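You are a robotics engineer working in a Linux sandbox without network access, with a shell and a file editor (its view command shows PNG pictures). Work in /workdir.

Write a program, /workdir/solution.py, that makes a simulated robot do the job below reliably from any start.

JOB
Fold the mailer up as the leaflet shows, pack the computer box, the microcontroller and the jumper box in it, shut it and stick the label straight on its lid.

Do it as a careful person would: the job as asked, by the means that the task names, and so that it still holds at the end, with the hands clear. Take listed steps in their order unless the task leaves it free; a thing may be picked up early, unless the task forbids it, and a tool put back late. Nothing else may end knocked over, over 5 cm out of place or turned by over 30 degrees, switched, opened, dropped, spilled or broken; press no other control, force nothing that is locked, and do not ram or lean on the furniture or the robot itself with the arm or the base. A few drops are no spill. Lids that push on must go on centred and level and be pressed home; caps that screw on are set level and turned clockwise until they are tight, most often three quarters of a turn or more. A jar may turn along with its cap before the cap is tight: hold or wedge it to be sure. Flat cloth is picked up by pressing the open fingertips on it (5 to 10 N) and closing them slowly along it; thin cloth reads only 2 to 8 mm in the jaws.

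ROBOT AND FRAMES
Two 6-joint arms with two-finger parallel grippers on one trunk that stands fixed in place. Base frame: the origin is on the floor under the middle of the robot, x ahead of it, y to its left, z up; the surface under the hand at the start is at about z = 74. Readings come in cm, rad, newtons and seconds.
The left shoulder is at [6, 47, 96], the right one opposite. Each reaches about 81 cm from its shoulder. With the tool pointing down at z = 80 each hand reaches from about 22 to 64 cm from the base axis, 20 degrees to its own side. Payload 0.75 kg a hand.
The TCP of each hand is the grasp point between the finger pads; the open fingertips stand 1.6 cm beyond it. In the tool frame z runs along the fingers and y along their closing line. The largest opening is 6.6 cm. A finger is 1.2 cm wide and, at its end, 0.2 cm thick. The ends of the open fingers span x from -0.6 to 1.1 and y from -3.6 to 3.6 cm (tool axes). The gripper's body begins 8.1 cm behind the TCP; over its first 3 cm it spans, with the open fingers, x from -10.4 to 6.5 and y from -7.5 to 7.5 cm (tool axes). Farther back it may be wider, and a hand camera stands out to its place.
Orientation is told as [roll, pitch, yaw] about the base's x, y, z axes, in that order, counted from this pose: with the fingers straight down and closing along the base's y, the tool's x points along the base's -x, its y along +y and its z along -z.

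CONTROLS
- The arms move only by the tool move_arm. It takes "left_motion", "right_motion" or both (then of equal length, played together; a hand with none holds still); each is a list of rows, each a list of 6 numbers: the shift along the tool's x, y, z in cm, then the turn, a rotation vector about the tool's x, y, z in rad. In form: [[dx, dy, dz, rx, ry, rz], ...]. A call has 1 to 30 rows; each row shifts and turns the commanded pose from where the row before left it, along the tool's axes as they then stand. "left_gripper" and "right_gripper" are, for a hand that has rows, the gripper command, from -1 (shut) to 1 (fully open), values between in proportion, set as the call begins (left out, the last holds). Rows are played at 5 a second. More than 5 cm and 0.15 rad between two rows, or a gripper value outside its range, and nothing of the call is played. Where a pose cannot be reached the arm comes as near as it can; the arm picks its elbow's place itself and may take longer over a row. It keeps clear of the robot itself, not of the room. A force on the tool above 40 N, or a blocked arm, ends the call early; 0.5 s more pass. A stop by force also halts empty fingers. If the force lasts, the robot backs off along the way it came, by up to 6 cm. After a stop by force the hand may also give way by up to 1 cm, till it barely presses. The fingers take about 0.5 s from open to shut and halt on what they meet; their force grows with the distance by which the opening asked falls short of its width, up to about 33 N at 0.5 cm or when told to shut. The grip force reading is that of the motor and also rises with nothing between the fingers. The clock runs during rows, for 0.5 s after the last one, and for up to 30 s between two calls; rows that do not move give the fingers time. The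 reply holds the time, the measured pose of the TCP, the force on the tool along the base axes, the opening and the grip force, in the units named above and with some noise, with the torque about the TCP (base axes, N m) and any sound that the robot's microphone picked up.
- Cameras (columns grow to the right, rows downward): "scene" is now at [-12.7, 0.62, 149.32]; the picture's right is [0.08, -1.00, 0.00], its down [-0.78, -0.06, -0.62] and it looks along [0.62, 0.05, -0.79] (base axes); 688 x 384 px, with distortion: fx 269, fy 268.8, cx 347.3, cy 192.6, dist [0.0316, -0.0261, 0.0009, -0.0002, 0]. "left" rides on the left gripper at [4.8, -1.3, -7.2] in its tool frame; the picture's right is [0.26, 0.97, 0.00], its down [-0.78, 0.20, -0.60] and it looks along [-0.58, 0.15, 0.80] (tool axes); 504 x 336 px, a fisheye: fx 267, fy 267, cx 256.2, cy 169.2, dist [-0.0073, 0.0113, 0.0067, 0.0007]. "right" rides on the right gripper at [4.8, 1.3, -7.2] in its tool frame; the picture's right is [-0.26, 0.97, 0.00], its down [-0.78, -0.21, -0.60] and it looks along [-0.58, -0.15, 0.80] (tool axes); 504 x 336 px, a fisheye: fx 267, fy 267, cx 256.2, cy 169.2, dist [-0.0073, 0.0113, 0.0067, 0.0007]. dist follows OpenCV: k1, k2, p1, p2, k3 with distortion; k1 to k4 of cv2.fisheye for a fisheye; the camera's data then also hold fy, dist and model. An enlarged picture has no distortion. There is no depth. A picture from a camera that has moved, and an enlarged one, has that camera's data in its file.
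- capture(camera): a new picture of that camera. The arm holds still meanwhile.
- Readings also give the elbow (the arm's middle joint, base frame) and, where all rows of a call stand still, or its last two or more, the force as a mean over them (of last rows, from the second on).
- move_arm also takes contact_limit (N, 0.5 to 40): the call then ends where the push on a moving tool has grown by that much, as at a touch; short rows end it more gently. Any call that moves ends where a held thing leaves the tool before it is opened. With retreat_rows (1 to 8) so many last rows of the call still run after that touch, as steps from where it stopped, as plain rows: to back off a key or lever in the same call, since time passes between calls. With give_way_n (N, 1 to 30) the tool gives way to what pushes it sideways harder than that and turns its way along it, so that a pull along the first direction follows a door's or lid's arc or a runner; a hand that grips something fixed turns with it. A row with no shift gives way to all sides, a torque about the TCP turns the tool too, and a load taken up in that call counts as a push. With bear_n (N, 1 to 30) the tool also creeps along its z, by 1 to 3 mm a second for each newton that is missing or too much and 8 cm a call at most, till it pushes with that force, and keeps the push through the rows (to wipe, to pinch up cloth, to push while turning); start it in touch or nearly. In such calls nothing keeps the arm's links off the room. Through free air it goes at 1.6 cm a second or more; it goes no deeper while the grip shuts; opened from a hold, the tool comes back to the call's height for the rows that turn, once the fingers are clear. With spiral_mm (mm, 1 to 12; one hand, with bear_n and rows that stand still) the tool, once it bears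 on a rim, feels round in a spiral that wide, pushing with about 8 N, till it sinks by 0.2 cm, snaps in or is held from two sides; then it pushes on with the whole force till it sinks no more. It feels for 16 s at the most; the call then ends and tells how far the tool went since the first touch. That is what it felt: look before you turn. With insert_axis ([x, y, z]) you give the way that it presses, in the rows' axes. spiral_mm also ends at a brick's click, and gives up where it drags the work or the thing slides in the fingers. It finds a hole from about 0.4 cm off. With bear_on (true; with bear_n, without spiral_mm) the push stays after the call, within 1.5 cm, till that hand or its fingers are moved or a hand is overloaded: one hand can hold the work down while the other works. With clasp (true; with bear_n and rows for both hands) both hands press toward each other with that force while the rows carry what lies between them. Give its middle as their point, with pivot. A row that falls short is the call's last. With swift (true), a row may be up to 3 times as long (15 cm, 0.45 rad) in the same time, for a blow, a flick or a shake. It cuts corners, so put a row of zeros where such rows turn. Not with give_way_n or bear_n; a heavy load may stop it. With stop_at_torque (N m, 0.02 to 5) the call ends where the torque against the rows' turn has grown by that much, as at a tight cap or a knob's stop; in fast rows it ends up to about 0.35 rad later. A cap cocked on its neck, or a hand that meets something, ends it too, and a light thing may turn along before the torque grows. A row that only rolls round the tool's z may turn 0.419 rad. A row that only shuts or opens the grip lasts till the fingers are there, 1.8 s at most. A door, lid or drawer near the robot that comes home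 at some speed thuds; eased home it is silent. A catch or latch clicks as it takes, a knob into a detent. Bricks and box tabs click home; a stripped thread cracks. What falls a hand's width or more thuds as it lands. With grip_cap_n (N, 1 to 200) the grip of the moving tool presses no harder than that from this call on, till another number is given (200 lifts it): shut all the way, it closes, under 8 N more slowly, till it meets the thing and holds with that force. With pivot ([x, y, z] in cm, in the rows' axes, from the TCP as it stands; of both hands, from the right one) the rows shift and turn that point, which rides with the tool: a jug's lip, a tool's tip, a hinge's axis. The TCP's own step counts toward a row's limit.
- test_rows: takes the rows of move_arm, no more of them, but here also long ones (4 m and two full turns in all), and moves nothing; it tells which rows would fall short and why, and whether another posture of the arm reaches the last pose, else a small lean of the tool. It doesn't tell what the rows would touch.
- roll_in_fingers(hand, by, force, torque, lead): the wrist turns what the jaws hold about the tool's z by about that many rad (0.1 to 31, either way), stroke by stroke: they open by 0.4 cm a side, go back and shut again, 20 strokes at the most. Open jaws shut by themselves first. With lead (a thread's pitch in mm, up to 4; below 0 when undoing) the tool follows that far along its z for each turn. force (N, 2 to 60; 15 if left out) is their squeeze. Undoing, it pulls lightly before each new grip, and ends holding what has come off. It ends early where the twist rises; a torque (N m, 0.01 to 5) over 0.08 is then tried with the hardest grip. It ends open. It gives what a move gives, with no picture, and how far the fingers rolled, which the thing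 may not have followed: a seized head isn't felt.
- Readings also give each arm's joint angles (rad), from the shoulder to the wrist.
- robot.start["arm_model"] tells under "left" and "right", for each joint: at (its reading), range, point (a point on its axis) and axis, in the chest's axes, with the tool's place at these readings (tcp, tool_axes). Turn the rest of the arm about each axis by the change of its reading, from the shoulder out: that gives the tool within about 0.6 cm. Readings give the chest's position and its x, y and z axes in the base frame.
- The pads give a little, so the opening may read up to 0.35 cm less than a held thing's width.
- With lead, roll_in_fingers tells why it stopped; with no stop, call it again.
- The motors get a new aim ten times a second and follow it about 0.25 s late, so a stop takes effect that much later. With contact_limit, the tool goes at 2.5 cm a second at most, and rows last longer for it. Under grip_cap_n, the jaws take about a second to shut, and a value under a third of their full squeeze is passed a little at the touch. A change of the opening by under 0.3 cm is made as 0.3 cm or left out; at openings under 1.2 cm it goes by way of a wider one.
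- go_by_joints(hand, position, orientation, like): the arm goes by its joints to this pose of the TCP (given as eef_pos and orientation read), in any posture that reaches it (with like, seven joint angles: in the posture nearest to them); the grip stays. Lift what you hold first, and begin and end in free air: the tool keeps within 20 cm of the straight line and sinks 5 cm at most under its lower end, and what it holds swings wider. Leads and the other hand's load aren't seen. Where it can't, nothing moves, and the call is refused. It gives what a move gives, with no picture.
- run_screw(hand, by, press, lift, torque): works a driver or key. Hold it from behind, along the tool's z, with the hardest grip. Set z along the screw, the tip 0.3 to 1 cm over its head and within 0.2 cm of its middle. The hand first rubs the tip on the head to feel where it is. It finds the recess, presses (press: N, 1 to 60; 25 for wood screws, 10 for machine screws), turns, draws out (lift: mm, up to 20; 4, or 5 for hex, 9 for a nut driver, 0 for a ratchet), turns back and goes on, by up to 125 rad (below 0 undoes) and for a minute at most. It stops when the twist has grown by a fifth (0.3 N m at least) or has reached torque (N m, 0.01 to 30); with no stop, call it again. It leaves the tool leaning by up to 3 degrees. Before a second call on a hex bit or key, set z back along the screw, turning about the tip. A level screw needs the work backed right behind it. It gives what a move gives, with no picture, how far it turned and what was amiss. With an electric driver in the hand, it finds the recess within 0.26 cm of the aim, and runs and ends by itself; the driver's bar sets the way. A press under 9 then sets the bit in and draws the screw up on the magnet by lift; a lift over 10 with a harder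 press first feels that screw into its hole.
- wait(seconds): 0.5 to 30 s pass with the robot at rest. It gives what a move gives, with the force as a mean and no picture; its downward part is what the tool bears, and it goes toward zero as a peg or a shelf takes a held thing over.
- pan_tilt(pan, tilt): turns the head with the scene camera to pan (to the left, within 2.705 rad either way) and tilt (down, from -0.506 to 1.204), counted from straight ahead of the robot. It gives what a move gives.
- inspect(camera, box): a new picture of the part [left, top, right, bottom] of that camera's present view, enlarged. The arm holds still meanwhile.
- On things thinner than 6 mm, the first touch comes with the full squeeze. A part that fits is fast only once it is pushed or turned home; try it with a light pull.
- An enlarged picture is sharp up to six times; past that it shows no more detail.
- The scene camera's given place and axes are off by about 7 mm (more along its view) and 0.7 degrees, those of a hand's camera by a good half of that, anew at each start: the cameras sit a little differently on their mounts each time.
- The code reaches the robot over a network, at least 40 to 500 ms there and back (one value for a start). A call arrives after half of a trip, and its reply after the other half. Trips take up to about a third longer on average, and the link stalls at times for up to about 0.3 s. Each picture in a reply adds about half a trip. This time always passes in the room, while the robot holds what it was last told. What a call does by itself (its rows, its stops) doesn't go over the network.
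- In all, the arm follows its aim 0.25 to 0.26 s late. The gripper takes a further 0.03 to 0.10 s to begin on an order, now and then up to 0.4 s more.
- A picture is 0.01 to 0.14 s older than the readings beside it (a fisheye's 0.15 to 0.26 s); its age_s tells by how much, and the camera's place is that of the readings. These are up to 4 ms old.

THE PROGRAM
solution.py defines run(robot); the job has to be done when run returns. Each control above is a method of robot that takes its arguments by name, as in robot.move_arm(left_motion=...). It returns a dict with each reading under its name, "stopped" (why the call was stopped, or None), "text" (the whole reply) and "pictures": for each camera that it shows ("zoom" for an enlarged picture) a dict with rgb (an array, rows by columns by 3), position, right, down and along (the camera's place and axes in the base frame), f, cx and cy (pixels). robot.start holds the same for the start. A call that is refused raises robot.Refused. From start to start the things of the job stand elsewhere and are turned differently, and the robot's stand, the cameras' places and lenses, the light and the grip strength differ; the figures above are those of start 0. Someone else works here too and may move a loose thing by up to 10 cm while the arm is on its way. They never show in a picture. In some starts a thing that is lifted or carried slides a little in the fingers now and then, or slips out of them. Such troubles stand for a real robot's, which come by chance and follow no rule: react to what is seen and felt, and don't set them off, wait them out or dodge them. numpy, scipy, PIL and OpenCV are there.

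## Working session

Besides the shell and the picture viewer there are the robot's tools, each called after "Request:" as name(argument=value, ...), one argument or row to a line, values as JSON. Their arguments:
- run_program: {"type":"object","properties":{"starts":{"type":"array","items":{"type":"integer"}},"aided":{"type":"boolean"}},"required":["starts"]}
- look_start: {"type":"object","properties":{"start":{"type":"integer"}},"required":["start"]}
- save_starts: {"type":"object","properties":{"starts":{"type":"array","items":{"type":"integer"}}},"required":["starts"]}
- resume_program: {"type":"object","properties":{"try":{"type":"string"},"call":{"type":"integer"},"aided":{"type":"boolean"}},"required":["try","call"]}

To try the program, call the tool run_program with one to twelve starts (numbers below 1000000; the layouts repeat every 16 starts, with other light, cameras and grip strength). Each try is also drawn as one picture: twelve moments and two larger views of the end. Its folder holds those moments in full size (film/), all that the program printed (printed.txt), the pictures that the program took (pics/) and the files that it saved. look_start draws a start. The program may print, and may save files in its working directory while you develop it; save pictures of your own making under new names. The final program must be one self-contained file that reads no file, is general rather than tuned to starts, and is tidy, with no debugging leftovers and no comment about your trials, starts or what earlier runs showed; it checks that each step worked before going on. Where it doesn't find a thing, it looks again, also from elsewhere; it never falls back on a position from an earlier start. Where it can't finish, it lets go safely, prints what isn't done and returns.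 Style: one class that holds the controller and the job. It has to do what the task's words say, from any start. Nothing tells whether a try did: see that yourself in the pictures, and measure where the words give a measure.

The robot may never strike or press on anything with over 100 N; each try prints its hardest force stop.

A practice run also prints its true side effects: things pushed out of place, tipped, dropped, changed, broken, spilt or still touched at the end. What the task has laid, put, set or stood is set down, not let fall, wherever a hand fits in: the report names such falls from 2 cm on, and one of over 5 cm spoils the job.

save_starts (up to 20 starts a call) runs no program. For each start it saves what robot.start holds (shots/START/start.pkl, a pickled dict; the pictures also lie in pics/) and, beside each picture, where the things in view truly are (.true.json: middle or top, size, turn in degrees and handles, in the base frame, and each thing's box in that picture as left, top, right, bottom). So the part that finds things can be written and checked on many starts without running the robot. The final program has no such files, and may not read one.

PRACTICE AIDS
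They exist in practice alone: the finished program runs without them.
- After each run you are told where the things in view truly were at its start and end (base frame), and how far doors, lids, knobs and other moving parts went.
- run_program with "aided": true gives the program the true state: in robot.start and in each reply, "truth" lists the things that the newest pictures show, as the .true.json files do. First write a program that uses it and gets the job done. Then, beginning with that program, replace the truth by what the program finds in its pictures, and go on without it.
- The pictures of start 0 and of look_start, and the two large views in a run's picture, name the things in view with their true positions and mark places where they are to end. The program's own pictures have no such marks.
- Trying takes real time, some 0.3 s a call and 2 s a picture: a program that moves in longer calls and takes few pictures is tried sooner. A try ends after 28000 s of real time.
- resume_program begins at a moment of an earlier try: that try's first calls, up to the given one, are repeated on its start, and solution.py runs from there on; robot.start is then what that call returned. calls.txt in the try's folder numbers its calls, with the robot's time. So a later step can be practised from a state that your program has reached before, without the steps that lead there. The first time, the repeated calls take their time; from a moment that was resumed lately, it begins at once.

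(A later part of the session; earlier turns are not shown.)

```bash
cd /workdir && cat dev.py
```

```text
import pickle, json, builtins
np.set_printoptions(precision=2, suppress=True, linewidth=200)
_LOG=open('log.txt','a')
def print(*a):
    _LOG.write(' '.join(str(x) for x in a)+'\n'); _LOG.flush()
class Dev(MailerJob):
    def __init__(s,robot,state=None):
        s.n=0; s.T={}; s.x={}
        if state is None: super().__init__(robot)
        else:
            s.__dict__.update(state); s.robot=robot; s.reading={**state['reading'],**robot.start}
        s.take(s.reading)
    def take(s,o):
        t=o.get('truth')
        if t:
            for a in (t['things'] if isinstance(t,dict) else t): s.T[a['name']]=dict(a,n=s.n)
    def call(s,control,**k):
        o=super().call(control,**k); s.n+=1; s.take(o)
        if control=='move_arm':
            odd=[l for l in o['text'].split('\n') if not l.startswith(('time_s','left_','right_','chest','head','left joints allow','right joints allow','truth','stops so far'))]
            if odd: print('   NOTE',s.n,odd)
        return o
    def mark(s,tag=''):
        d={k:v for k,v in s.__dict__.items() if k!='robot'}
        d['reading']={k:v for k,v in s.reading.items() if k not in('pictures','truth')}
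        if d['scene']: d['scene']={k:(np.zeros_like(v) if k=='rgb' else v) for k,v in d['scene'].items() if k not in('brown','light')}
        pickle.dump(d,open(f'state_{s.n}.pkl','wb')); print(f'== mark {s.n} {tag} t={s.reading["time_s"]}')
    def show(s,tag='',hands=(1,-1),by=TIP):
        t=f'[{s.n}] {tag} t={s.reading["time_s"]}'
        for h in hands:
            p,R=s.pose(h); t+=f' | {NAME[h][0]} tip{s.tip(h,by)} d{(p-s.forward(h,s.goal[h][0])[0]).round(2)} F{s.force(h).round(0)} w{s.width(h)}'
        if s.reading.get('stopped'): t+=' STOP '+str(s.reading['stopped'])
        print(t)
    def angles(s,tag=''):
        m=s.T.get('mailer')
        if m: print(f'   [{s.n}] {tag} mailer',m['centre'],m['yaw']+90,m.get('tilt'),{k[7:].replace('left ','L').replace('right ','R').replace(' wall',''):v['now'] for k,v in s.T.items() if 'now' in v and v['n']>=s.n and abs(v['now']-s.x.get(k,0))>0.9})
        s.x.update({k:v['now'] for k,v in s.T.items() if 'now' in v and abs(v['now']-s.x.get(k,0))>0.9})
    def look(s,p=(3,0,3),r=12,tag=''):
        v=s.scene_view(s.to_world(np.array(p)+np.array([(r,r,0),(-r,-r,0),(r,-r,0),(-r,r,0)])*[0.55,1,1])); s.angles(tag); return v
def goto(c,h,w,grip=None,**k):
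    q=c.posture(h,w[0],w[1]); c.swing({h:q},grip=None if grip is None else {h:grip},**k)
UP=vec(0,0,1)
def truth_place(c,p=(3,0,3),r=20,tag=''):
    c.look(p,r,tag); m=c.T['mailer']; c.place=vec(*m['centre'][:2],m['yaw']+90)
def Rw(f,h,psi,e,a): return about('y',-f*psi)@about('x',h*e)@about('z',-f*h*a)@lean(-90*h,90,-90*h)
def wallpt(f,w,r,y,d=0.15): return vec(f*(5.67+r*cosd(w)+d*sind(w)),y,0.15+r*sind(w)-d*cosd(w))
def drag(c,target,F=5):
    W=lambda h,z,f=0: c.way((0,7*h,z),lean(-90*h,30,0),(0,0,-f))
    c.swing({h:c.posture(h,*W(h,4)[:2]) for h in NAME},grip={1:3,-1:3})
    c.move({h:[W(h,1.2),W(h,0.5,3),W(h,0.5,F)] for h in NAME},speed=5,rest=1); c.show('press')
    a=c.place.copy(); ways={1:[],-1:[]}
    for t in np.linspace(0,1,6)[1:]:
        c.place=a+(vec(*target)-a)*t
        for h in NAME: ways[h].append(W(h,0.5,F))
    c.move(ways,speed=4,rest=2); c.show('dragged')
    c.move({h:W(h,4) for h in NAME}); truth_place(c,tag='drag')
def keyed(K,w):
    K=np.array(K,float); return [np.interp(w,K[:,0],K[:,i]) for i in range(1,K.shape[1])]
def pin3(c,h,pt,R,width,F=16):
    goto(c,h,c.way((*pt,9),R),grip=width)
    low=0.35+0.5*np.hypot(R[0,2],R[1,2])
    c.move({h:[c.way((*pt,1.5),R)]},speed=12)
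    c.move({h:[c.way((*pt,low),R,-3*UP)]},speed=4,rest=1)
    c.lean_on({h:-F*UP}); c.show('pinned',(h,))
def unpin(c,h,z=9):
    p,R=c.pose(h); c.lean_on({h:0*UP}); c.move({h:[(p+z*UP,R,vec(0,0,0),TIP)]},speed=15)
def prise3(c,h,x,edge,L,top=55,F=10,tilt=14,n_=17,sp=5):
    n=vec(0,h,0); E=vec(x,edge*h,0); by=vec(0.35,3.45*h,1.5); R=lean(-90*h,tilt,-90*h)
    goto(c,h,c.way(E+1.2*n+3*UP,R,by=by),grip=6.6)
    c.move({h:[c.way(E+0.8*n+0.5*UP,R,by=by),c.way(E+0.8*n,R,(0,0,-3),by)]},speed=5,rest=1)
    z=c.tip(h,by)[2]
    W=lambda d,a,F=0,Fz=0: c.way(E-L*n+(L+d)*(cosd(a)*n+sind(a)*UP)+z*UP,R,-F*(cosd(a)*n+sind(a)*UP)-Fz*UP,by)
    c.move({h:[W(0,0,g,f) for g,f in zip((4,6,8,F,F,F),(3,2.5,2,2,2,2))]},speed=4); a=c.tip(h,by),c.force(h)
    c.move({h:[W(0,t,F*np.interp(t,[30,top],[1,0.6])) for t in np.linspace(0,top,n_)]},speed=sp); print('   edge',*a,'top',c.tip(h,by),c.force(h))
    c.move({h:[W(0,top),W(2,top)]},speed=10)
    return z
def lift_ear(c,f,h):
    R=lean(90*h,25,90*h); x=8 if f>0 else -6
    goto(c,-h,c.way((x,-3*h,4),R),grip=0.5)
    c.move({-h:[c.way((x,-3*h,1.2),R),c.way((x,-3*h,0.4),R,-3*UP)]},speed=5,rest=1)
    c.lean_on({-h:vec(0,3*h,-17)})
    z=prise3(c,h,8.3 if f>0 else -7.6,13.65,5.15,F=10,tilt=8); unpin(c,-h,5); return z
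def wall3(c,f,h,z,top=140,hold=20):
    K={1:[(0,48,0),(30,42,10),(55,30,20),(75,10,28),(88,-8,30),(112,-25,30),(140,-28,30)],-1:[(0,48,-15),(30,48,5),(55,34,28),(75,14,42),(88,-4,45),(100,-8,45),(124,-24,42),(140,-28,40),(150,-32,40)]}[f]
    R=Rw(f,h,0,*keyed(K,0)); B=lambda wd: vec(0.35,h*wd/2,1.5)
    def A(w,wd=0,F=1,y=9.9):
        e,a=keyed(K,w); Ft=np.interp(w,[0,20,80,105,130,148],[0,2,3.8,5,7.5,11]); Fr=np.interp(w,[60,90,105,125],[0,4,4,2])
        return c.way(folded(('ear',f,h),(f*10.3,y*h,0.15),{('wall',f):w,('ear',f,h):e})+z*UP,Rw(f,h,w,e,a),F*(Ft*vec(-f*sind(w),0,cosd(w))-Fr*vec(f*cosd(w),0,sind(w))),B(wd))
    W=lambda y,zz,wd=4.4: c.way((f*10.1,y*h,z+zz),R,by=B(wd))
    if f>0:
        c.move({h:c.way((8,17*h,14),lean(-90*h,8,-90*h))}); c.jump(h,*W(17,13)[:2],bend=-1); c.show('flipped',(h,)); print(c.joints(h))
    c.move({h:[W(15.2,3.5)]},speed=12,grip={h:4.4})
    c.move({h:[W(14.6,0.75),W(12,0.75),W(9.9,0.8)]},speed=5); c.show('in',(h,),B(4.4))
    c.move({h:[W(9.7,1.0,2.2)]},speed=4,grip={h:2.2})
    c.move({h:[A(0)]},speed=2,rest=2,grip={h:0},grip_cap_n=25); c.show('pinch',(h,),B(0)); c.look((0,0,4),20)
    for ws in ((10,20,30,42,55,65,75),(82,88,100),(112,124),(132,top)):
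        c.move({h:[A(w) for w in ws]},speed=4,rest=1); c.show(f'w{ws[-1]}',(h,-h),B(0)); c.look((0,0,4),20)
    c.call('wait',seconds=hold); c.look((0,0,4),20)
    c.move({h:[A(w,0,g) for w,g in ((124,0.6),(112,0.4),(100,0.2),(88,0),(82,0))]},speed=8)
    c.move({h:[A(82,0,0)]},grip={h:3},rest=1,grip_cap_n=200)
    p,R,_,_=A(82,0,0); c.move({h:[(p-7*R[:,2],R,vec(0,0,0),TIP)]},speed=10); truth_place(c,tag='done')
def floor_pin(c,h,F=14):
    R=lean(-90*h,0,180); pt=(-2,4.4*h)
    goto(c,h,c.way((*pt,9),R),grip=0)
    c.move({h:[c.way((*pt,1.5),R)]},speed=12)
    c.move({h:[c.way((*pt,0.3),R,-3*UP)]},speed=4,rest=1)
    c.lean_on({h:-F*UP}); c.show('pinned',(h,))
def SIDE(h,o,t): return {('outer',h):o,('top',h):t/2,('inner',h):t/2}

def push_ear(c,f,h,w,top=132,hold=10,r=2.3):
    R=lean(-90*h,50,-90*h)
    def A(e,F=1,d=3.7,off=0.4):
        P=lambda o: folded(('ear',f,h),(f*(5.67+r),(8.5+d)*h,-o),{('wall',f):w,('ear',f,h):e})
        return c.way(P(off),R,F*np.interp(e,[0,60,130],[0,1.2,2])*(P(0)-P(1)))
    c.move({h:[A(0,0,8,2.4),A(0,0,3.7,2.2)]},speed=12,grip={h:0})
    c.move({h:[A(e) for e in np.linspace(0,top,10)]},speed=6,rest=1); c.show('ear',(h,)); c.look((0,0,4),16)
    if hold: c.call('wait',seconds=hold)
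    c.move({h:[A(e,0) for e in (110,85,60)]+[A(60,0,8,1)]},speed=10); c.look((0,0,4),16)
def SIDE(h,o,t): return {('outer',h):o,('top',h):np.interp(t,[0,100,180],[0,20,90]),('inner',h):t-np.interp(t,[0,100,180],[0,20,90])}
def raise_side(c,h,z=0,x=0):
    wd=6.6; by=vec(0.35,h*(wd/2+0.1),1.5); L=lambda: c.look((4,3*h,7),19)
    def A(o,t,s,tilt,F=2.2,off=0.1):
        P=lambda k: folded(('inner',h),(x,h*(15.83+s),-k),SIDE(h,o,t))
        return c.way(P(off),lean(-90*h,tilt,-90*h),F*vec(0,-h*sind(o+15),cosd(o+15)),by)
    R=lean(-90*h,50,-90*h)
    c.move({h:[c.way((x,24*h,4),R,by=by)]},grip={h:wd})
    c.move({h:[c.way((x,22.8*h,0.7+z),R,by=by),c.way((x,17.4*h,0.75+z),R,by=by)]},speed=6); c.show('under',(h,),by); L()
    c.move({h:[A(o,36,1.4,tl) for o,tl in ((5,50),(15,48),(30,42),(45,34))]},speed=5,rest=1); c.show('45',(h,),by); L()
    c.move({h:[A(o,38,1.4,tl) for o,tl in ((60,26),(75,18),(88,12))]},speed=5,rest=1); c.show('88',(h,),by); L()
    c.move({h:[A(o,36,1.4,tl,0,off) for o,tl,off in ((70,18,0.1),(50,22,0.3),(35,22,0.6))]+[A(35,36,8,22,0,1.5)]},speed=9); L(); c.mark('raised')
def roll_side(c,h,x=0):
    L=lambda: c.look((4,3*h,7),19)
    def A(o,t,s,tilt,tw,wd,off=0.1,F=(0,0)):
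        R=lean(-90*h,tilt,-90*h)@about('y',tw)
        return c.way(folded(('inner',h),(x,h*(15.83+s),-off),SIDE(h,o,t)),R,(0,-h*F[0],F[1]),vec(0.35,-h*wd/2,1.5))
    c.move({h:[A(35,36,8,40,0,5.4,4),A(35,33,2.6,55,0,5.4,1.5)]},speed=12,grip={h:5.4})
    c.move({h:[A(45,36,2.6,55,0,5.4,0.1,(1,0)),A(60,42,2.7,55,0,5.4,0.1,(1.3,-0.3)),A(75,50,2.8,55,0,5.4,0.1,(1.4,-0.8)),A(89,62,2.8,52,0,5.4,0.1,(1.6,-1.2))]},speed=5,rest=1); c.show('62',(h,)); L()
    for t,tilt,tw,wd,F in ((90,38,-8,4.6,(1.8,-2)),(110,29,-15,4.0,(2,-2)),(130,21,-21,3.3,(2.2,-2)),(150,13,-25,2.4,(2.7,-1.3)),(168,6,-25,1.5,(3.2,-0.5))):
        c.move({h:[A(90,t,3,tilt,tw,wd,0,F)]},speed=4,rest=1,grip={h:wd}); c.show(str(t),(h,)); L()
    c.mark('168')
    c.move({h:[A(90,180,3,0,-25,1,0,(3.5,0))]},rest=4,grip={h:0}); c.show('shut',(h,)); L(); c.mark('squeezed')
    return A
def repush(c,f,h,top=94):
    if f<0:
        R=lean(-90*h,10,-90*h); A=lambda w,r=5.0,F=0: c.way(wallpt(f,w,r,5*h,0.9),R,(-f*F,0,0))
        c.move({h:[c.way((-3,16*h,11),R),A(50,9.5),A(50,6)]},speed=14,grip={h:0})
        c.move({h:[A(70),A(top,F=2)]},speed=5,rest=2); c.show('repush',(h,)); c.look((0,0,4),16)
        c.move({h:[A(60,6),A(60,10),c.way((-3,16*h,11),R)]},speed=12); c.look((0,0,4),16)
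    else:
        R=lean(-90*h,50,-90*h); A=lambda w,y=6: c.way(wallpt(f,w,20.5,y*h,0.7),R)
        c.move({h:[c.way((0,19*h,20),R),A(58,17),A(58)]},speed=14,grip={h:0})
        c.move({h:[A(75),A(88),A(top+7)]},speed=8,rest=2); c.show('repush',(h,)); c.look((3,0,8),22)
        c.move({h:[A(85),A(66),A(66,17),c.way((0,21*h,12),R)]},speed=14); c.look((3,0,8),22)
def brace(c,h,F=15):
    R=lean(-90*h,62,0); by=vec(1.68,0,-1.2)
    W=lambda z,f=0,y=9.3: c.way((0,y*h,z),R,-f*UP,by)
    def L(t): c.show(t,(h,),by); c.look((6,0,9),19)
    goto(c,h,W(10,0,11),grip=6.6)
    for ks in (((5,6.5),(3.3,6.2),(1.6,5.8)),((5,6.4),(3.4,6.1),(2,5.7),(0.8,5.4))):
        c.move({h:[W(7.6)]},grip={h:6.6},rest=1); c.move({h:[W(6.8,3),W(6.7,F*0.8)]},speed=3,rest=1); L('on ears')
        for wd,z in ks:
            c.move({h:[W(z,F)]},speed=3,rest=1,grip={h:wd}); L(f'brace {wd}')
        if len(ks)==3: c.move({h:[W(z),W(7.6)]})

def now(c,k,d=0):
    return c.T.get('mailer '+k,{}).get('now',d)
def hold_back(c,h,w,y=6.8,r=4.5,tilt=72):
    A=lambda w,y=y,F=0,r=r: c.way(wallpt(1,w,r,y*h,0),about('y',90-w)@lean(-90*h,tilt,0),vec(-0.25*F,0,-F))
    p,R,_,_=A(w,16,0,5.5); goto(c,h,(p+4*UP,R),grip=4.5)
    c.move({h:[A(w,15,0,5.5),A(w,y+2,0,r+0.2),A(w)]},speed=8,rest=1); c.show('around',(h,)); c.look((3,-4,4),16)
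    c.move({h:[A(w)]},grip={h:0},rest=3)
    c.move({h:[A(80,F=3),A(92,F=6)]},speed=3,rest=2); c.show('upright',(h,)); c.look((3,0,4),18)
def wall4(c,f,h,z,top=148,hold=15):
    K={1:[(0,48,0),(30,42,10),(55,30,20),(75,10,28),(88,-8,30),(112,-25,30),(150,-30,30)],-1:[(0,48,-15),(30,48,5),(55,34,28),(75,14,42),(88,-4,45),(100,-8,45),(124,-24,42),(150,-32,40)]}[f]
    R=Rw(f,h,0,*keyed(K,0)); B=lambda wd: vec(0.35,h*wd/2,1.5)
    def A(w,Ft=0,Fr=0,y=9.9):
        e,a=keyed(K,w)
        return c.way(folded(('ear',f,h),(f*10.3,y*h,0.15),{('wall',f):w,('ear',f,h):e})+z*UP,Rw(f,h,w,e,a),Ft*vec(-f*sind(w),0,cosd(w))-Fr*vec(f*cosd(w),0,sind(w)),B(0))
    W=lambda y,zz,wd=4.4: c.way((f*10.1,y*h,z+zz),R,by=B(wd))
    L=lambda t: (c.show(t,(h,),B(0)),c.look((0,0,4),22))
    if f>0:
        c.move({h:c.way((8,17*h,14),lean(-90*h,8,-90*h))}); c.jump(h,*W(17,13)[:2],bend=-1)
    c.move({h:[W(15.2,3.5)]},speed=12,grip={h:4.4})
    c.move({h:[W(14.6,0.75),W(12,0.75),W(9.9,0.8)]},speed=5)
    c.move({h:[W(9.7,1.0,2.2)]},speed=4,grip={h:2.2})
    c.move({h:[A(0)]},speed=2,rest=2,grip={h:0},grip_cap_n=25)
    c.move({h:[A(*k) for k in ((10,1,0),(20,2,0),(30,2.3,0),(42,2.6,0),(55,3,0),(65,3.3,1),(75,3.6,2),(82,3.9,3),(88,4.1,4),(100,4.7,7),(110,5.3,10))]},speed=4,rest=1); L('110')
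    p,Q=c.pose(-h); c.lean_on({-h:0*UP}); c.move({-h:[(p+1.5*UP,Q,vec(0,0,0),TIP),(p+5*UP+c.to_world((0,-13*h,0))-c.to_world((0,0,0)),Q,vec(0,0,0),TIP)]},speed=15); L('unpinned')
    c.move({h:[A(*k) for k in ((124,6.5,8.5),(135,8.5,8),(top,11,7))]},speed=4,rest=1); L('top')
    c.call('wait',seconds=hold); L('held')
    c.move({h:[A(*k) for k in ((135,4.5,6),(124,3,6),(112,2.2,6),(100,1.2,5),(88,0.3,2),(86,0,0))]},speed=8)
    c.move({h:[A(86)]},grip={h:3},rest=1,grip_cap_n=200)
    p,R,_,_=A(86); c.move({h:[(p-7*R[:,2],R,vec(0,0,0),TIP)]},speed=10); truth_place(c,tag='done')
def poke_back(c,h,top=99):
    R=lean(-90*h,55,-90*h); A=lambda w,y=10.5,d=0.75: c.way(wallpt(1,w,11.3,y*h,d),R)
    c.move({h:[A(62,16,1.5),A(62,10.5,1.5)]},speed=14,grip={h:0})
    c.move({h:[A(75),A(88),A(top)]},speed=6,rest=2); c.show('poke',(h,)); c.look((3,0,8),22)
    c.move({h:[A(85),A(72),A(72,17)]},speed=12); c.look((3,0,8),22)
def push_ear2(c,f,h,w,top=146,hold=10,r=1.9,e0=0,F=4.5):
    R=lean(-90*h,50,-90*h); by=vec(-0.15 if f>0 else 0.9,0,1.6)
    def A(e,k=1,d=3.7,off=0.2):
        P=lambda o,e=e: folded(('ear',f,h),(f*(5.67+r),(8.5+d)*h,-o),{('wall',f):w,('ear',f,h):e})
        ef=e+np.interp(e,[90,140],[0,25])
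        return c.way(P(off),R,k*np.interp(e,[0,60,125,146],[0,1.2,2,F])*(P(0,ef)-P(1,ef)),by)
    c.move({h:[A(e0,0,8,2.0),A(e0,0,3.7,1.8)] if e0==0 else [A(e0-20,0,8,1),A(e0-10,0,3.7,0.6)]},speed=12,grip={h:0})
    c.move({h:[A(e) for e in np.linspace(e0,top,11)]},speed=6,rest=1); c.show('ear',(h,),by); c.look((0,0,4),16)
    if hold: c.call('wait',seconds=hold); c.look((0,0,4),16)
    c.move({h:[A(e,0) for e in (120,95,70)]+[A(65,0,8,1)]},speed=10); c.look((0,0,4),16)
def roll2(c,h,xa=2.0,xb=-2.2):
    L=lambda t: (c.show(t),c.look((4,3*h,7),19))
    RA=lean(-90*h,55,-90*h); BY=lambda wd: vec(0.35,-h*wd/2,1.5)
    S=lambda o,t,a: {('outer',h):o,('top',h):a,('inner',h):t-a}
    def A(o,t,s,off=0.1,F=(0,0),R=RA):
        return c.way(folded(('inner',h),(xa,h*(15.83+s),-off),S(o,t,t/4.5)),R,(0,-h*F[0],F[1]),BY(5.4))
    c.move({h:[A(38,34,8,4,R=lean(-90*h,40,-90*h)),A(38,32,2.6,1.5)]},speed=12,grip={h:5.4})
    c.move({h:[A(47,36,2.6,0.1,(1,0)),A(60,42,2.7,0.1,(1.3,-0.3)),A(75,50,2.8,0.1,(1.4,-0.8)),A(89,62,2.7,0.1,(1.6,-1.5)),A(90,82,2.5,0.1,(1.2,-4)),A(90,102,2.3,0.1,(0.6,-7))]},speed=5,rest=1); L('100'); c.mark('100')
    def B(t,a,tilt,F=0,off=0.1,s=4.3):
        P=lambda k: folded(('inner',h),(xb,h*(15.83+s),-k),S(90,t,a))
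        return c.way(P(off),lean(90*h,tilt,180),F*(P(0)-P(1)),vec(0.7,0,1.6))
    p,R=c.pose(-h); c.lean_on({-h:0*UP}); c.move({-h:[c.way((xb,-3.5*h,8.5),lean(90*h,5,180)),B(100,25,15,0,1.8)]},speed=14); L('over')
    C=lambda wd,Fy,Fz,dz=0: c.way((xa,6.95*h,6.0+dz),RA,(0,-h*Fy,-Fz),BY(wd))
    c.move({-h:[B(102,25,15,1),B(120,27,18,3)],h:[A(90,102,2.3,0.1,(0.6,-6)),C(5.4,1.5,4,0.3)]},speed=5,rest=1); L('120')
    c.move({-h:[B(140,30,22,4),B(160,35,25,5)],h:[C(3.8,3,4,0.1),C(3.8,4.5,5)]},speed=5,rest=1,grip={h:3.8}); L('160')
    c.move({-h:[B(178,50,26,7)],h:[C(3.8,7,8,-0.1)]},speed=5,rest=1); L('178'); c.mark('178')
    for Fz,dz in ((14,-0.25),(20,-0.4),(26,-0.5)):
        c.move({-h:[B(180,75,26,7)],h:[C(3.8,7,Fz,dz)]},speed=5,rest=2); L(f'press {Fz}')
    c.mark('pressed')
    c.move({-h:[B(180,90,26,0),B(180,90,24,0,2)],h:[C(3.8,0,20,-0.5)]},speed=5,rest=1); L('B off')
    c.move({h:[C(3.8,0,0,-0.5),C(3.8,0,0,2)]},speed=5,rest=1); L('A off')
def roll3(c,h,x=-1,s0=1.2):
    L=lambda t: (c.show(t,(h,),by[0]),c.look((4,3*h,7),19)); by=[TIP]
    S=lambda o,a,b: {('outer',h):o,('top',h):a,('inner',h):b}
    def A(o,a,b,s,F=0,tilt=55,tw=0,wd=5.4,off=0.1,Fy=0):
        P=lambda k: folded(('inner',h),(x,h*(15.83+s),-k),S(o,a,b)); by[0]=vec(0.35,-h*wd/2,1.5)
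        n=P(0)-P(1)
        if n[1]*h>0: n[1]=0
        return c.way(P(off),lean(-90*h,tilt,-90*h)@about('y',tw),F*n-vec(0,h*Fy,0),by[0])
    c.move({h:[A(40,4,30,8,0,40,off=4),A(40,4,28,s0,0,off=1.5)]},speed=12,grip={h:5.4})
    c.move({h:[A(48,4,30,s0,1),A(62,5,32,s0,1.5),A(76,6,33,s0,2),A(90,8,35,s0,3)]},speed=5,rest=1); L('up')
    for a,b,F in ((15,42,7),(28,48,11),(45,52,13),(62,54,13)):
        c.move({h:[A(90,a,b,s0,F,55 if a<50 else 45,wd=5.4,Fy=0 if a<40 else 1)]},speed=3,rest=2); L(f'a{a}')
    c.mark('broken')
    return A,L
```

```bash
cd /workdir && cat src/a_head.py src/b_arm.py
```

```text
"""Fold a mailer, pack three boxes in it, shut it and label it.

Lengths are in cm, angles in degrees unless they are joint angles. The mailer's frame has its origin on the table under
the middle of the base, x toward the lid and y to the left. A hand is named by its side: +1 is left, -1 is right.
"""
import re

import cv2
import numpy as np
from scipy.ndimage import map_coordinates
from scipy.optimize import least_squares
from scipy.spatial.transform import Rotation

LEFT, RIGHT = 1, -1
BACK, FRONT = 1, -1
NAME = {LEFT: 'left', RIGHT: 'right'}
TABLE = 74.0
JOINTS = [0, 1, 3, 4, 5, 6]
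DOWN = np.diag([-1.0, 1.0, -1.0])
TIP = np.array([0.25, 0.0, 1.6])
STIFFNESS = np.array([80.0, 190, 260, 130, 100, 50])

CARD = 0.3
HALF_OUTLINE = [(-11.97, 1.6), (-11.97, 8.5), (-11.65, 8.5), (-11.65, 11.4), (-10.3, 13.65), (-5.85, 13.65), (-5.6, 13.7),
                (-5.6, 15.8), (-5.35, 15.8), (-5.2, 21.95), (-3.9, 21.95), (-3.9, 22.2), (-2.1, 22.2), (-2.1, 21.95),
                (2.1, 21.95), (2.1, 22.2), (3.9, 22.2), (3.9, 21.95), (5.2, 21.95), (5.35, 15.8), (5.6, 15.8), (5.6, 13.7),
                (5.85, 13.65), (10.3, 13.65), (11.65, 11.4), (11.65, 8.5), (11.97, 8.5), (12.2, 7.64), (12.8, 9.7),
                (14.6, 11.7), (17.0, 13.0), (20.2, 13.0), (22.8, 7.64), (23.0, 7.2), (27.5, 7.2), (28.6, 6.0), (28.6, 0.0)]
OUTLINE = np.array(HALF_OUTLINE + [(x, -y) for x, y in HALF_OUTLINE[::-1]])


def panel_tree():
    """For each panel of the blank: its parent, a point on its crease, the axis it folds about and its corners when flat."""
    def span(x0, x1, y0, y1):
        return [(x0, y0), (x1, y0), (x1, y1), (x0, y1)]

    tree = {'base': (None, (0, 0), (0, 0), span(-5.67, 5.67, -8.83, 8.83))}
    for end in (BACK, FRONT):
        tree['wall', end] = 'base', (5.67 * end, 0), (0, -end), span(5.67 * end, 11.97 * end, -8.5, 8.5)
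    tree['lid'] = ('wall', BACK), (11.97, 0), (0, -1), span(11.97, 23.0, -7.64, 7.64)
    tree['tuck'] = 'lid', (23.0, 0), (0, -1), [(23.0, -7.2), (27.5, -7.2), (28.6, -6.0), (28.6, 6.0), (27.5, 7.2), (23.0, 7.2)]
    for h in NAME:
        for end in (BACK, FRONT):
            ear = [(5.85, 8.5), (11.65, 8.5), (11.65, 11.4), (10.3, 13.65), (5.85, 13.65)]
            tree['ear', end, h] = ('wall', end), (0, 8.5 * h), (h, 0), [(x * end, y * h) for x, y in ear]
        tree['outer', h] = 'base', (0, 8.83 * h), (h, 0), span(-5.6, 5.6, 8.83 * h, 15.13 * h)
        tree['top', h] = ('outer', h), (0, 15.13 * h), (h, 0), span(-5.6, 5.6, 15.13 * h, 15.83 * h)
        tree['inner', h] = ('top', h), (0, 15.83 * h), (h, 0), span(-5.3, 5.3, 15.83 * h, 21.95 * h)
        wing = [(12.2, 7.64), (22.8, 7.64), (20.2, 13.0), (17.0, 13.0), (14.6, 11.7), (12.8, 9.7)]
        tree['wing', h] = 'lid', (0, 7.64 * h), (h, 0), [(x, y * h) for x, y in wing]
    return tree


PANELS = panel_tree()


def vec(*values):
    return np.array(values, float)


def unit(v):
    return np.asarray(v, float) / np.linalg.norm(v)


def rot(v):
    return cv2.Rodrigues(np.asarray(v, float))[0]


def rotvec(R):
    return cv2.Rodrigues(np.asarray(R, float))[0].ravel() if np.trace(R) > -0.9 else Rotation.from_matrix(R).as_rotvec()


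def about(axis, degrees):
    return rot(np.eye(3)['xyz'.index(axis)] * np.radians(degrees))


def sind(degrees):
    return np.sin(np.radians(degrees))


def cosd(degrees):
    return np.cos(np.radians(degrees))


def lean(azimuth, tilt, roll=0):
    """Tool axes with the fingers leaning toward an azimuth. At roll 0 they close level, the camera on the lower side."""
    return about('z', azimuth) @ about('y', -tilt) @ DOWN @ about('z', roll)


def folded(panel, points, angles):
    """Where points of a panel, given as on the flat blank with their height over it, lie when the creases have these angles."""
    points = np.array(points, float)
    while panel != 'base':
        parent, hinge, axis, _ = PANELS[panel]
        hinge = vec(*hinge, CARD / 2)
        points = (points - hinge) @ rot(vec(*axis, 0) * np.radians(angles.get(panel, 0))).T + hinge
        panel = parent
    return points


def project(cam, points):
    X = (np.atleast_2d(points) - cam['position']) @ cam['axes']
    if cam['fisheye']:
        r = np.hypot(X[:, 0], X[:, 1]) + 1e-9
        t = np.arctan2(r, X[:, 2])
        xy = X[:, :2] * (t * np.polyval([*cam['dist'][::-1], 1], t * t) / r)[:, None]
    else:
        k1, k2, p1, p2, k3 = cam['dist']
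        x, y = (X[:, :2] / np.maximum(X[:, 2:], 1e-3)).T
        r = np.minimum(x * x + y * y, 3)
        g = 1 + r * (k1 + r * (k2 + r * k3))
        xy = np.c_[x * g + 2 * p1 * x * y + p2 * (r + 2 * x * x), y * g + p1 * (r + 2 * y * y) + 2 * p2 * x * y]
    return xy * cam['focus'] + cam['centre']


def shifted(cam, change, pivot=None):
    """The camera, turned about a pivot (itself by default) by change[3:] and shifted by change[:3]."""
    R = rot(change[3:6])
    pivot = cam['position'] if pivot is None else pivot
    return dict(cam, position=pivot + R @ (cam['position'] - pivot) + change[:3], axes=R @ cam['axes'])


def sample(image, pixels):
    return map_coordinates(image, [pixels[..., 1], pixels[..., 0]], order=1, mode='nearest')


class Setback(Exception):
    """A step that did not work out."""


class MailerJob:
    def __init__(self, robot):
        self.robot = robot
        self.reading = dict(robot.start)
        self.chain = {h: self.read_chain(h) for h in NAME}
        self.offset = {h: np.zeros(6) for h in NAME}
        self.mount = {h: np.zeros(6) for h in NAME}
        self.scene_error = np.zeros(6)
        self.play = {h: np.zeros(6) for h in NAME}
        self.command, self.goal = {}, {}
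        for h in NAME:
            self.resync(h)
        self.scene = None
        self.place = vec(0, 0, 0)

    # ---- arms ----

    def call(self, control, **arguments):
        reply = getattr(self.robot, control)(**arguments)
        self.reading.update(reply)
        return reply

    def read_chain(self, h):
        model, chest = self.reading['arm_model'][NAME[h]], vec(*self.reading['chest position'])
        u, _, w = np.linalg.svd(np.array(model['tool_axes']).T)
        return dict(at=np.array(model['at'])[JOINTS], range=np.array(model['range'])[JOINTS], tcp=model['tcp'] + chest,
                    point=np.array(model['point'])[JOINTS] + chest, axis=[unit(model['axis'][j]) for j in JOINTS], R=u @ w)

    def forward(self, h, q):
        """TCP, tool axes, joint places and joint axes at these joint angles."""
        chain, R, t, places, axes = self.chain[h], np.eye(3), np.zeros(3), np.empty((6, 3)), np.empty((6, 3))
        for j in range(6):
            places[j], axes[j] = R @ chain['point'][j] + t, R @ chain['axis'][j]
            R = R @ rot(chain['axis'][j] * (q[j] - chain['at'][j]))
            t = places[j] - R @ chain['point'][j]
        return R @ chain['tcp'] + t, R @ chain['R'], places, axes

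    def inverse(self, h, p, R, q):
        """The joint angles near q that bring the tool to a pose, or None."""
        low, high = (self.chain[h]['range'] + self.offset[h][:, None] + [0.04, -0.04]).T
        for _ in range(60):
            here, axes_here, places, axes = self.forward(h, q)
            miss = np.r_[p - here, 20 * rotvec(R @ axes_here.T)]
            if miss @ miss < 1e-4:
                break
            J = np.r_[np.cross(axes, here - places).T, 20 * axes.T]
            step = np.linalg.solve(J.T @ J + 0.3 * np.eye(6), J.T @ miss)
            q = np.clip(q + step * min(1, 0.4 / np.abs(step).max()), low, high)
        return q if miss @ miss < 0.01 else None

    def posture(self, h, p, R, bend=1):
        """Joint angles for a pose, with the wrist bent the usual way (1) or the other (-1), or None."""
        chain = self.chain[h]
        wrist = p - 20 * R[:, 2] - chain['point'][1]
        if np.linalg.norm(wrist) > 59.5:
            return None
        q = vec(np.arctan2(-h * wrist[1], wrist[0]), 0.4, 1.6, 0, 1, 0)
        for _ in range(6):
            _, _, places, axes = self.forward(h, q)
            J = np.cross(axes[:3], places[4] - places[:3]).T
            q[:3] += np.clip(np.linalg.solve(J.T @ J + np.eye(3), J.T @ (p - 20 * R[:, 2] - places[4])), -0.5, 0.5)
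        _, _, places, axes = self.forward(h, q)
        forearm = unit(places[4] - places[3])
        hinge = bend * np.cross(forearm, R[:, 2])
        q[3] = np.arctan2(np.cross(axes[4], hinge) @ axes[3], axes[4] @ hinge)
        q[4] = bend * np.arccos(np.clip(forearm @ R[:, 2], -1, 1))
        _, now, _, axes = self.forward(h, q)
        q[5] = rotvec(R @ now.T) @ axes[5]
        return self.inverse(h, p, R, q)

    def joints(self, h):
        return np.array(self.reading[NAME[h] + '_joint angles'])[JOINTS] + self.offset[h]

    def pose(self, h):
        return self.forward(h, self.joints(h))[:2]

    def force(self, h):
        return vec(*self.reading[NAME[h] + '_contact_force'])

    def width(self, h):
        return self.reading[NAME[h] + '_grip_width']

    def resync(self, h):
        """Take the measured pose as the commanded one, as the robot does after a stop."""
        turn = Rotation.from_euler('xyz', self.reading[NAME[h] + '_orientation']).as_matrix()
        self.command[h] = vec(*self.reading[NAME[h] + '_eef_pos']), turn @ DOWN
        self.goal[h] = self.joints(h), np.zeros(3)

    def anchor(self, h):
        """With the hand at rest in free air, work back from where it is to what it has been commanded."""
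        self.goal[h] = self.joints(h), np.zeros(3)
        self.command[h] = self.order(h, *self.goal[h])

    def order(self, h, q, push):
        """The pose to command so that the soft joints come to rest at q while the tool pushes with a force."""
        p, _, places, axes = self.forward(h, q)
        weight = np.zeros(6)
        for mass, middle, count in ((0.8, (places[1] + places[2]) / 2, 2), (0.85, (places[2] + places[4]) / 2, 3),
                                    (0.95, (places[4] + p) / 2, 6)):
            weight[:count] += mass * 0.0981 * (np.cross(middle - places[:count], [0, 0, -1]) * axes[:count]).sum(1)
        sag = weight * vec(0, 2.45, 2.55, 2.5, 12, 0)
        friction = vec(5.5, 0, 0, 3.3, 3, 5.5) + np.abs(weight) * vec(0, 1.68, 2.25, 0, 0, 0)
        load = np.cross(axes, p - places) @ push / 100
        return self.forward(h, q - self.offset[h] + (friction * self.play[h] - sag) / 1000 + load / STIFFNESS)[:2]

    def way(self, point, R, push=(0, 0, 0), by=TIP):
        """A waypoint that brings the tool's point `by` to a point; point, axes and push are in the mailer's frame."""
        turn = about('z', self.place[2])
        return self.to_world(point) - turn @ R @ by, turn @ R, turn @ vec(*push), by

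    def to_world(self, points, place=None):
        x, y, yaw = self.place if place is None else place
        return np.asarray(points, float) @ about('z', yaw).T + (x, y, TABLE)

    def to_mailer(self, points):
        return (np.asarray(points, float) - (*self.place[:2], TABLE)) @ about('z', self.place[2])

    def tip(self, h, by=TIP):
        p, R = self.pose(h)
        return self.to_mailer(p + R @ by)

    def move(self, ways, speed=12, turn=0.6, rest=0, **options):
        """Lead the hands through their waypoints on straight lines; the hands keep step with each other."""
        ways = {h: w if isinstance(w, list) else [w] for h, w in ways.items()}
        paths = {h: [self.goal[h]] for h in ways}
        for i in range(max(map(len, ways.values()))):
            legs = {}
            for h, w in ways.items():
                (p, R, _, _), (goal, axes, push, by) = self.forward(h, paths[h][-1][0]), w[min(i, len(w) - 1)]
                legs[h] = p + R @ by, goal + axes @ by, R, rotvec(R.T @ axes), paths[h][-1][1], push, by
            count = max(max(np.linalg.norm(b - a) / speed, np.linalg.norm(swing) / turn, np.linalg.norm(g - f) / 25)
                        for a, b, _, swing, f, g, _ in legs.values())
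            count = max(1, int(np.ceil(5 * count - 0.05)))
            for h, (a, b, R, swing, f, g, by) in legs.items():
                for t in np.arange(1, count + 1) / count:
                    axes = R @ rot(swing * t)
                    q = self.inverse(h, a + (b - a) * t - axes @ by, axes, paths[h][-1][0])
                    if q is None:
                        raise Setback(f'the {NAME[h]} hand cannot reach {(a + (b - a) * t).round(1)}')
                    paths[h].append((q, f + (g - f) * t))
        return self.run_paths({h: path[1:] + path[-1:] * rest for h, path in paths.items()}, **options)

    def swing(self, targets, rest=0, **options):
        """Bring the hands to joint angles through free air, every joint at an even pace."""
        count = 1
        for h, q in targets.items():
            poses = [self.forward(h, a) for a in np.linspace(self.goal[h][0], q, 9)]
            for (p, R, _, _), (p2, R2, _, _) in zip(poses, poses[1:]):
                count = max(count, 8 * np.linalg.norm(p2 - p) / 4.2, 8 * np.linalg.norm(rotvec(R.T @ R2)) / 0.14)
        steps = {h: list(np.linspace(self.goal[h][0], q, int(np.ceil(count)) + 1)[1:]) + [q] * rest for h, q in targets.items()}
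        return self.run_paths({h: [(q, np.zeros(3)) for q in path] for h, path in steps.items()}, **options)

    def lean_on(self, pushes):
        """Let hands that touch something stay where they are and push with these forces (in the mailer's frame)."""
        turn = about('z', self.place[2])
        return self.run_paths({h: [(self.joints(h), self.goal[h][1] * (1 - t) + t * turn @ push) for t in (0.35, 0.7, 1, 1)]
                               for h, push in pushes.items()})

    def run_paths(self, paths, grip=None, carrying=False, **options):
        """Play lists of (joint angles, push) as rows. Returns whether they ran to their end."""
        for first in range(0, len(next(iter(paths.values()))), 30):
            arguments = {NAME[h] + '_gripper': float(np.clip(width / 3.3 - 1, -1, 1)) for h, width in (grip or {}).items()}
            for h, path in paths.items():
                rows, (p, R) = [], self.command[h]
                for q, push in path[first:first + 30]:
                    self.play[h] = np.clip(self.play[h] + (q - self.goal[h][0]) / 0.002, -1, 1)
                    self.goal[h] = q, push
                    target, axes = self.order(h, q, push)
                    shift, swing = R.T @ (target - p), rotvec(R.T @ axes)
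                    shift *= min(1, 4.9 / (np.linalg.norm(shift) + 1e-9))
                    swing *= min(1, 0.148 / (np.linalg.norm(swing) + 1e-9))
                    rows.append([*map(float, shift), *map(float, swing)])
                    p, R = p + R @ shift, R @ rot(swing)
                arguments[NAME[h] + '_motion'], self.command[h] = rows, (p, R)
            reply = self.call('move_arm', **arguments, **options)
            if reply['stopped']:
                holds = {h: self.goal[h] for h in NAME if h not in paths}
                for h in NAME:
                    self.resync(h)
                if carrying or 'left the tool' not in reply['stopped']:
                    return False
                done = first + int(re.search(r'row (\d+)', reply['stopped']).group(1)) - 1
                paths = {h: path[done:] for h, path in paths.items()}
                count = len(next(iter(paths.values())))
                return self.run_paths({**paths, **{h: [goal] * count for h, goal in holds.items()}}, grip, **options)
            if 'out of reach' in reply['text']:
                for h in paths:
                    self.anchor(h)
                return False
        return True

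    def jump(self, h, p, R, bend=1):
        """Go by the robot's own joint motion, which can flip the wrist and makes the commanded pose exactly known."""
        q = self.posture(h, p, R, bend)
        if q is None:
            raise Setback(f'the {NAME[h]} hand cannot reach {p.round(1)}')
        p, R = self.forward(h, q - self.offset[h])[:2]
        self.call('go_by_joints', hand=NAME[h], position=p.tolist(), like=np.insert(q - self.offset[h], 2, 0).tolist(),
                  orientation=Rotation.from_matrix(R @ DOWN).as_euler('xyz').tolist())
        self.resync(h)
        self.command[h] = p, R
```

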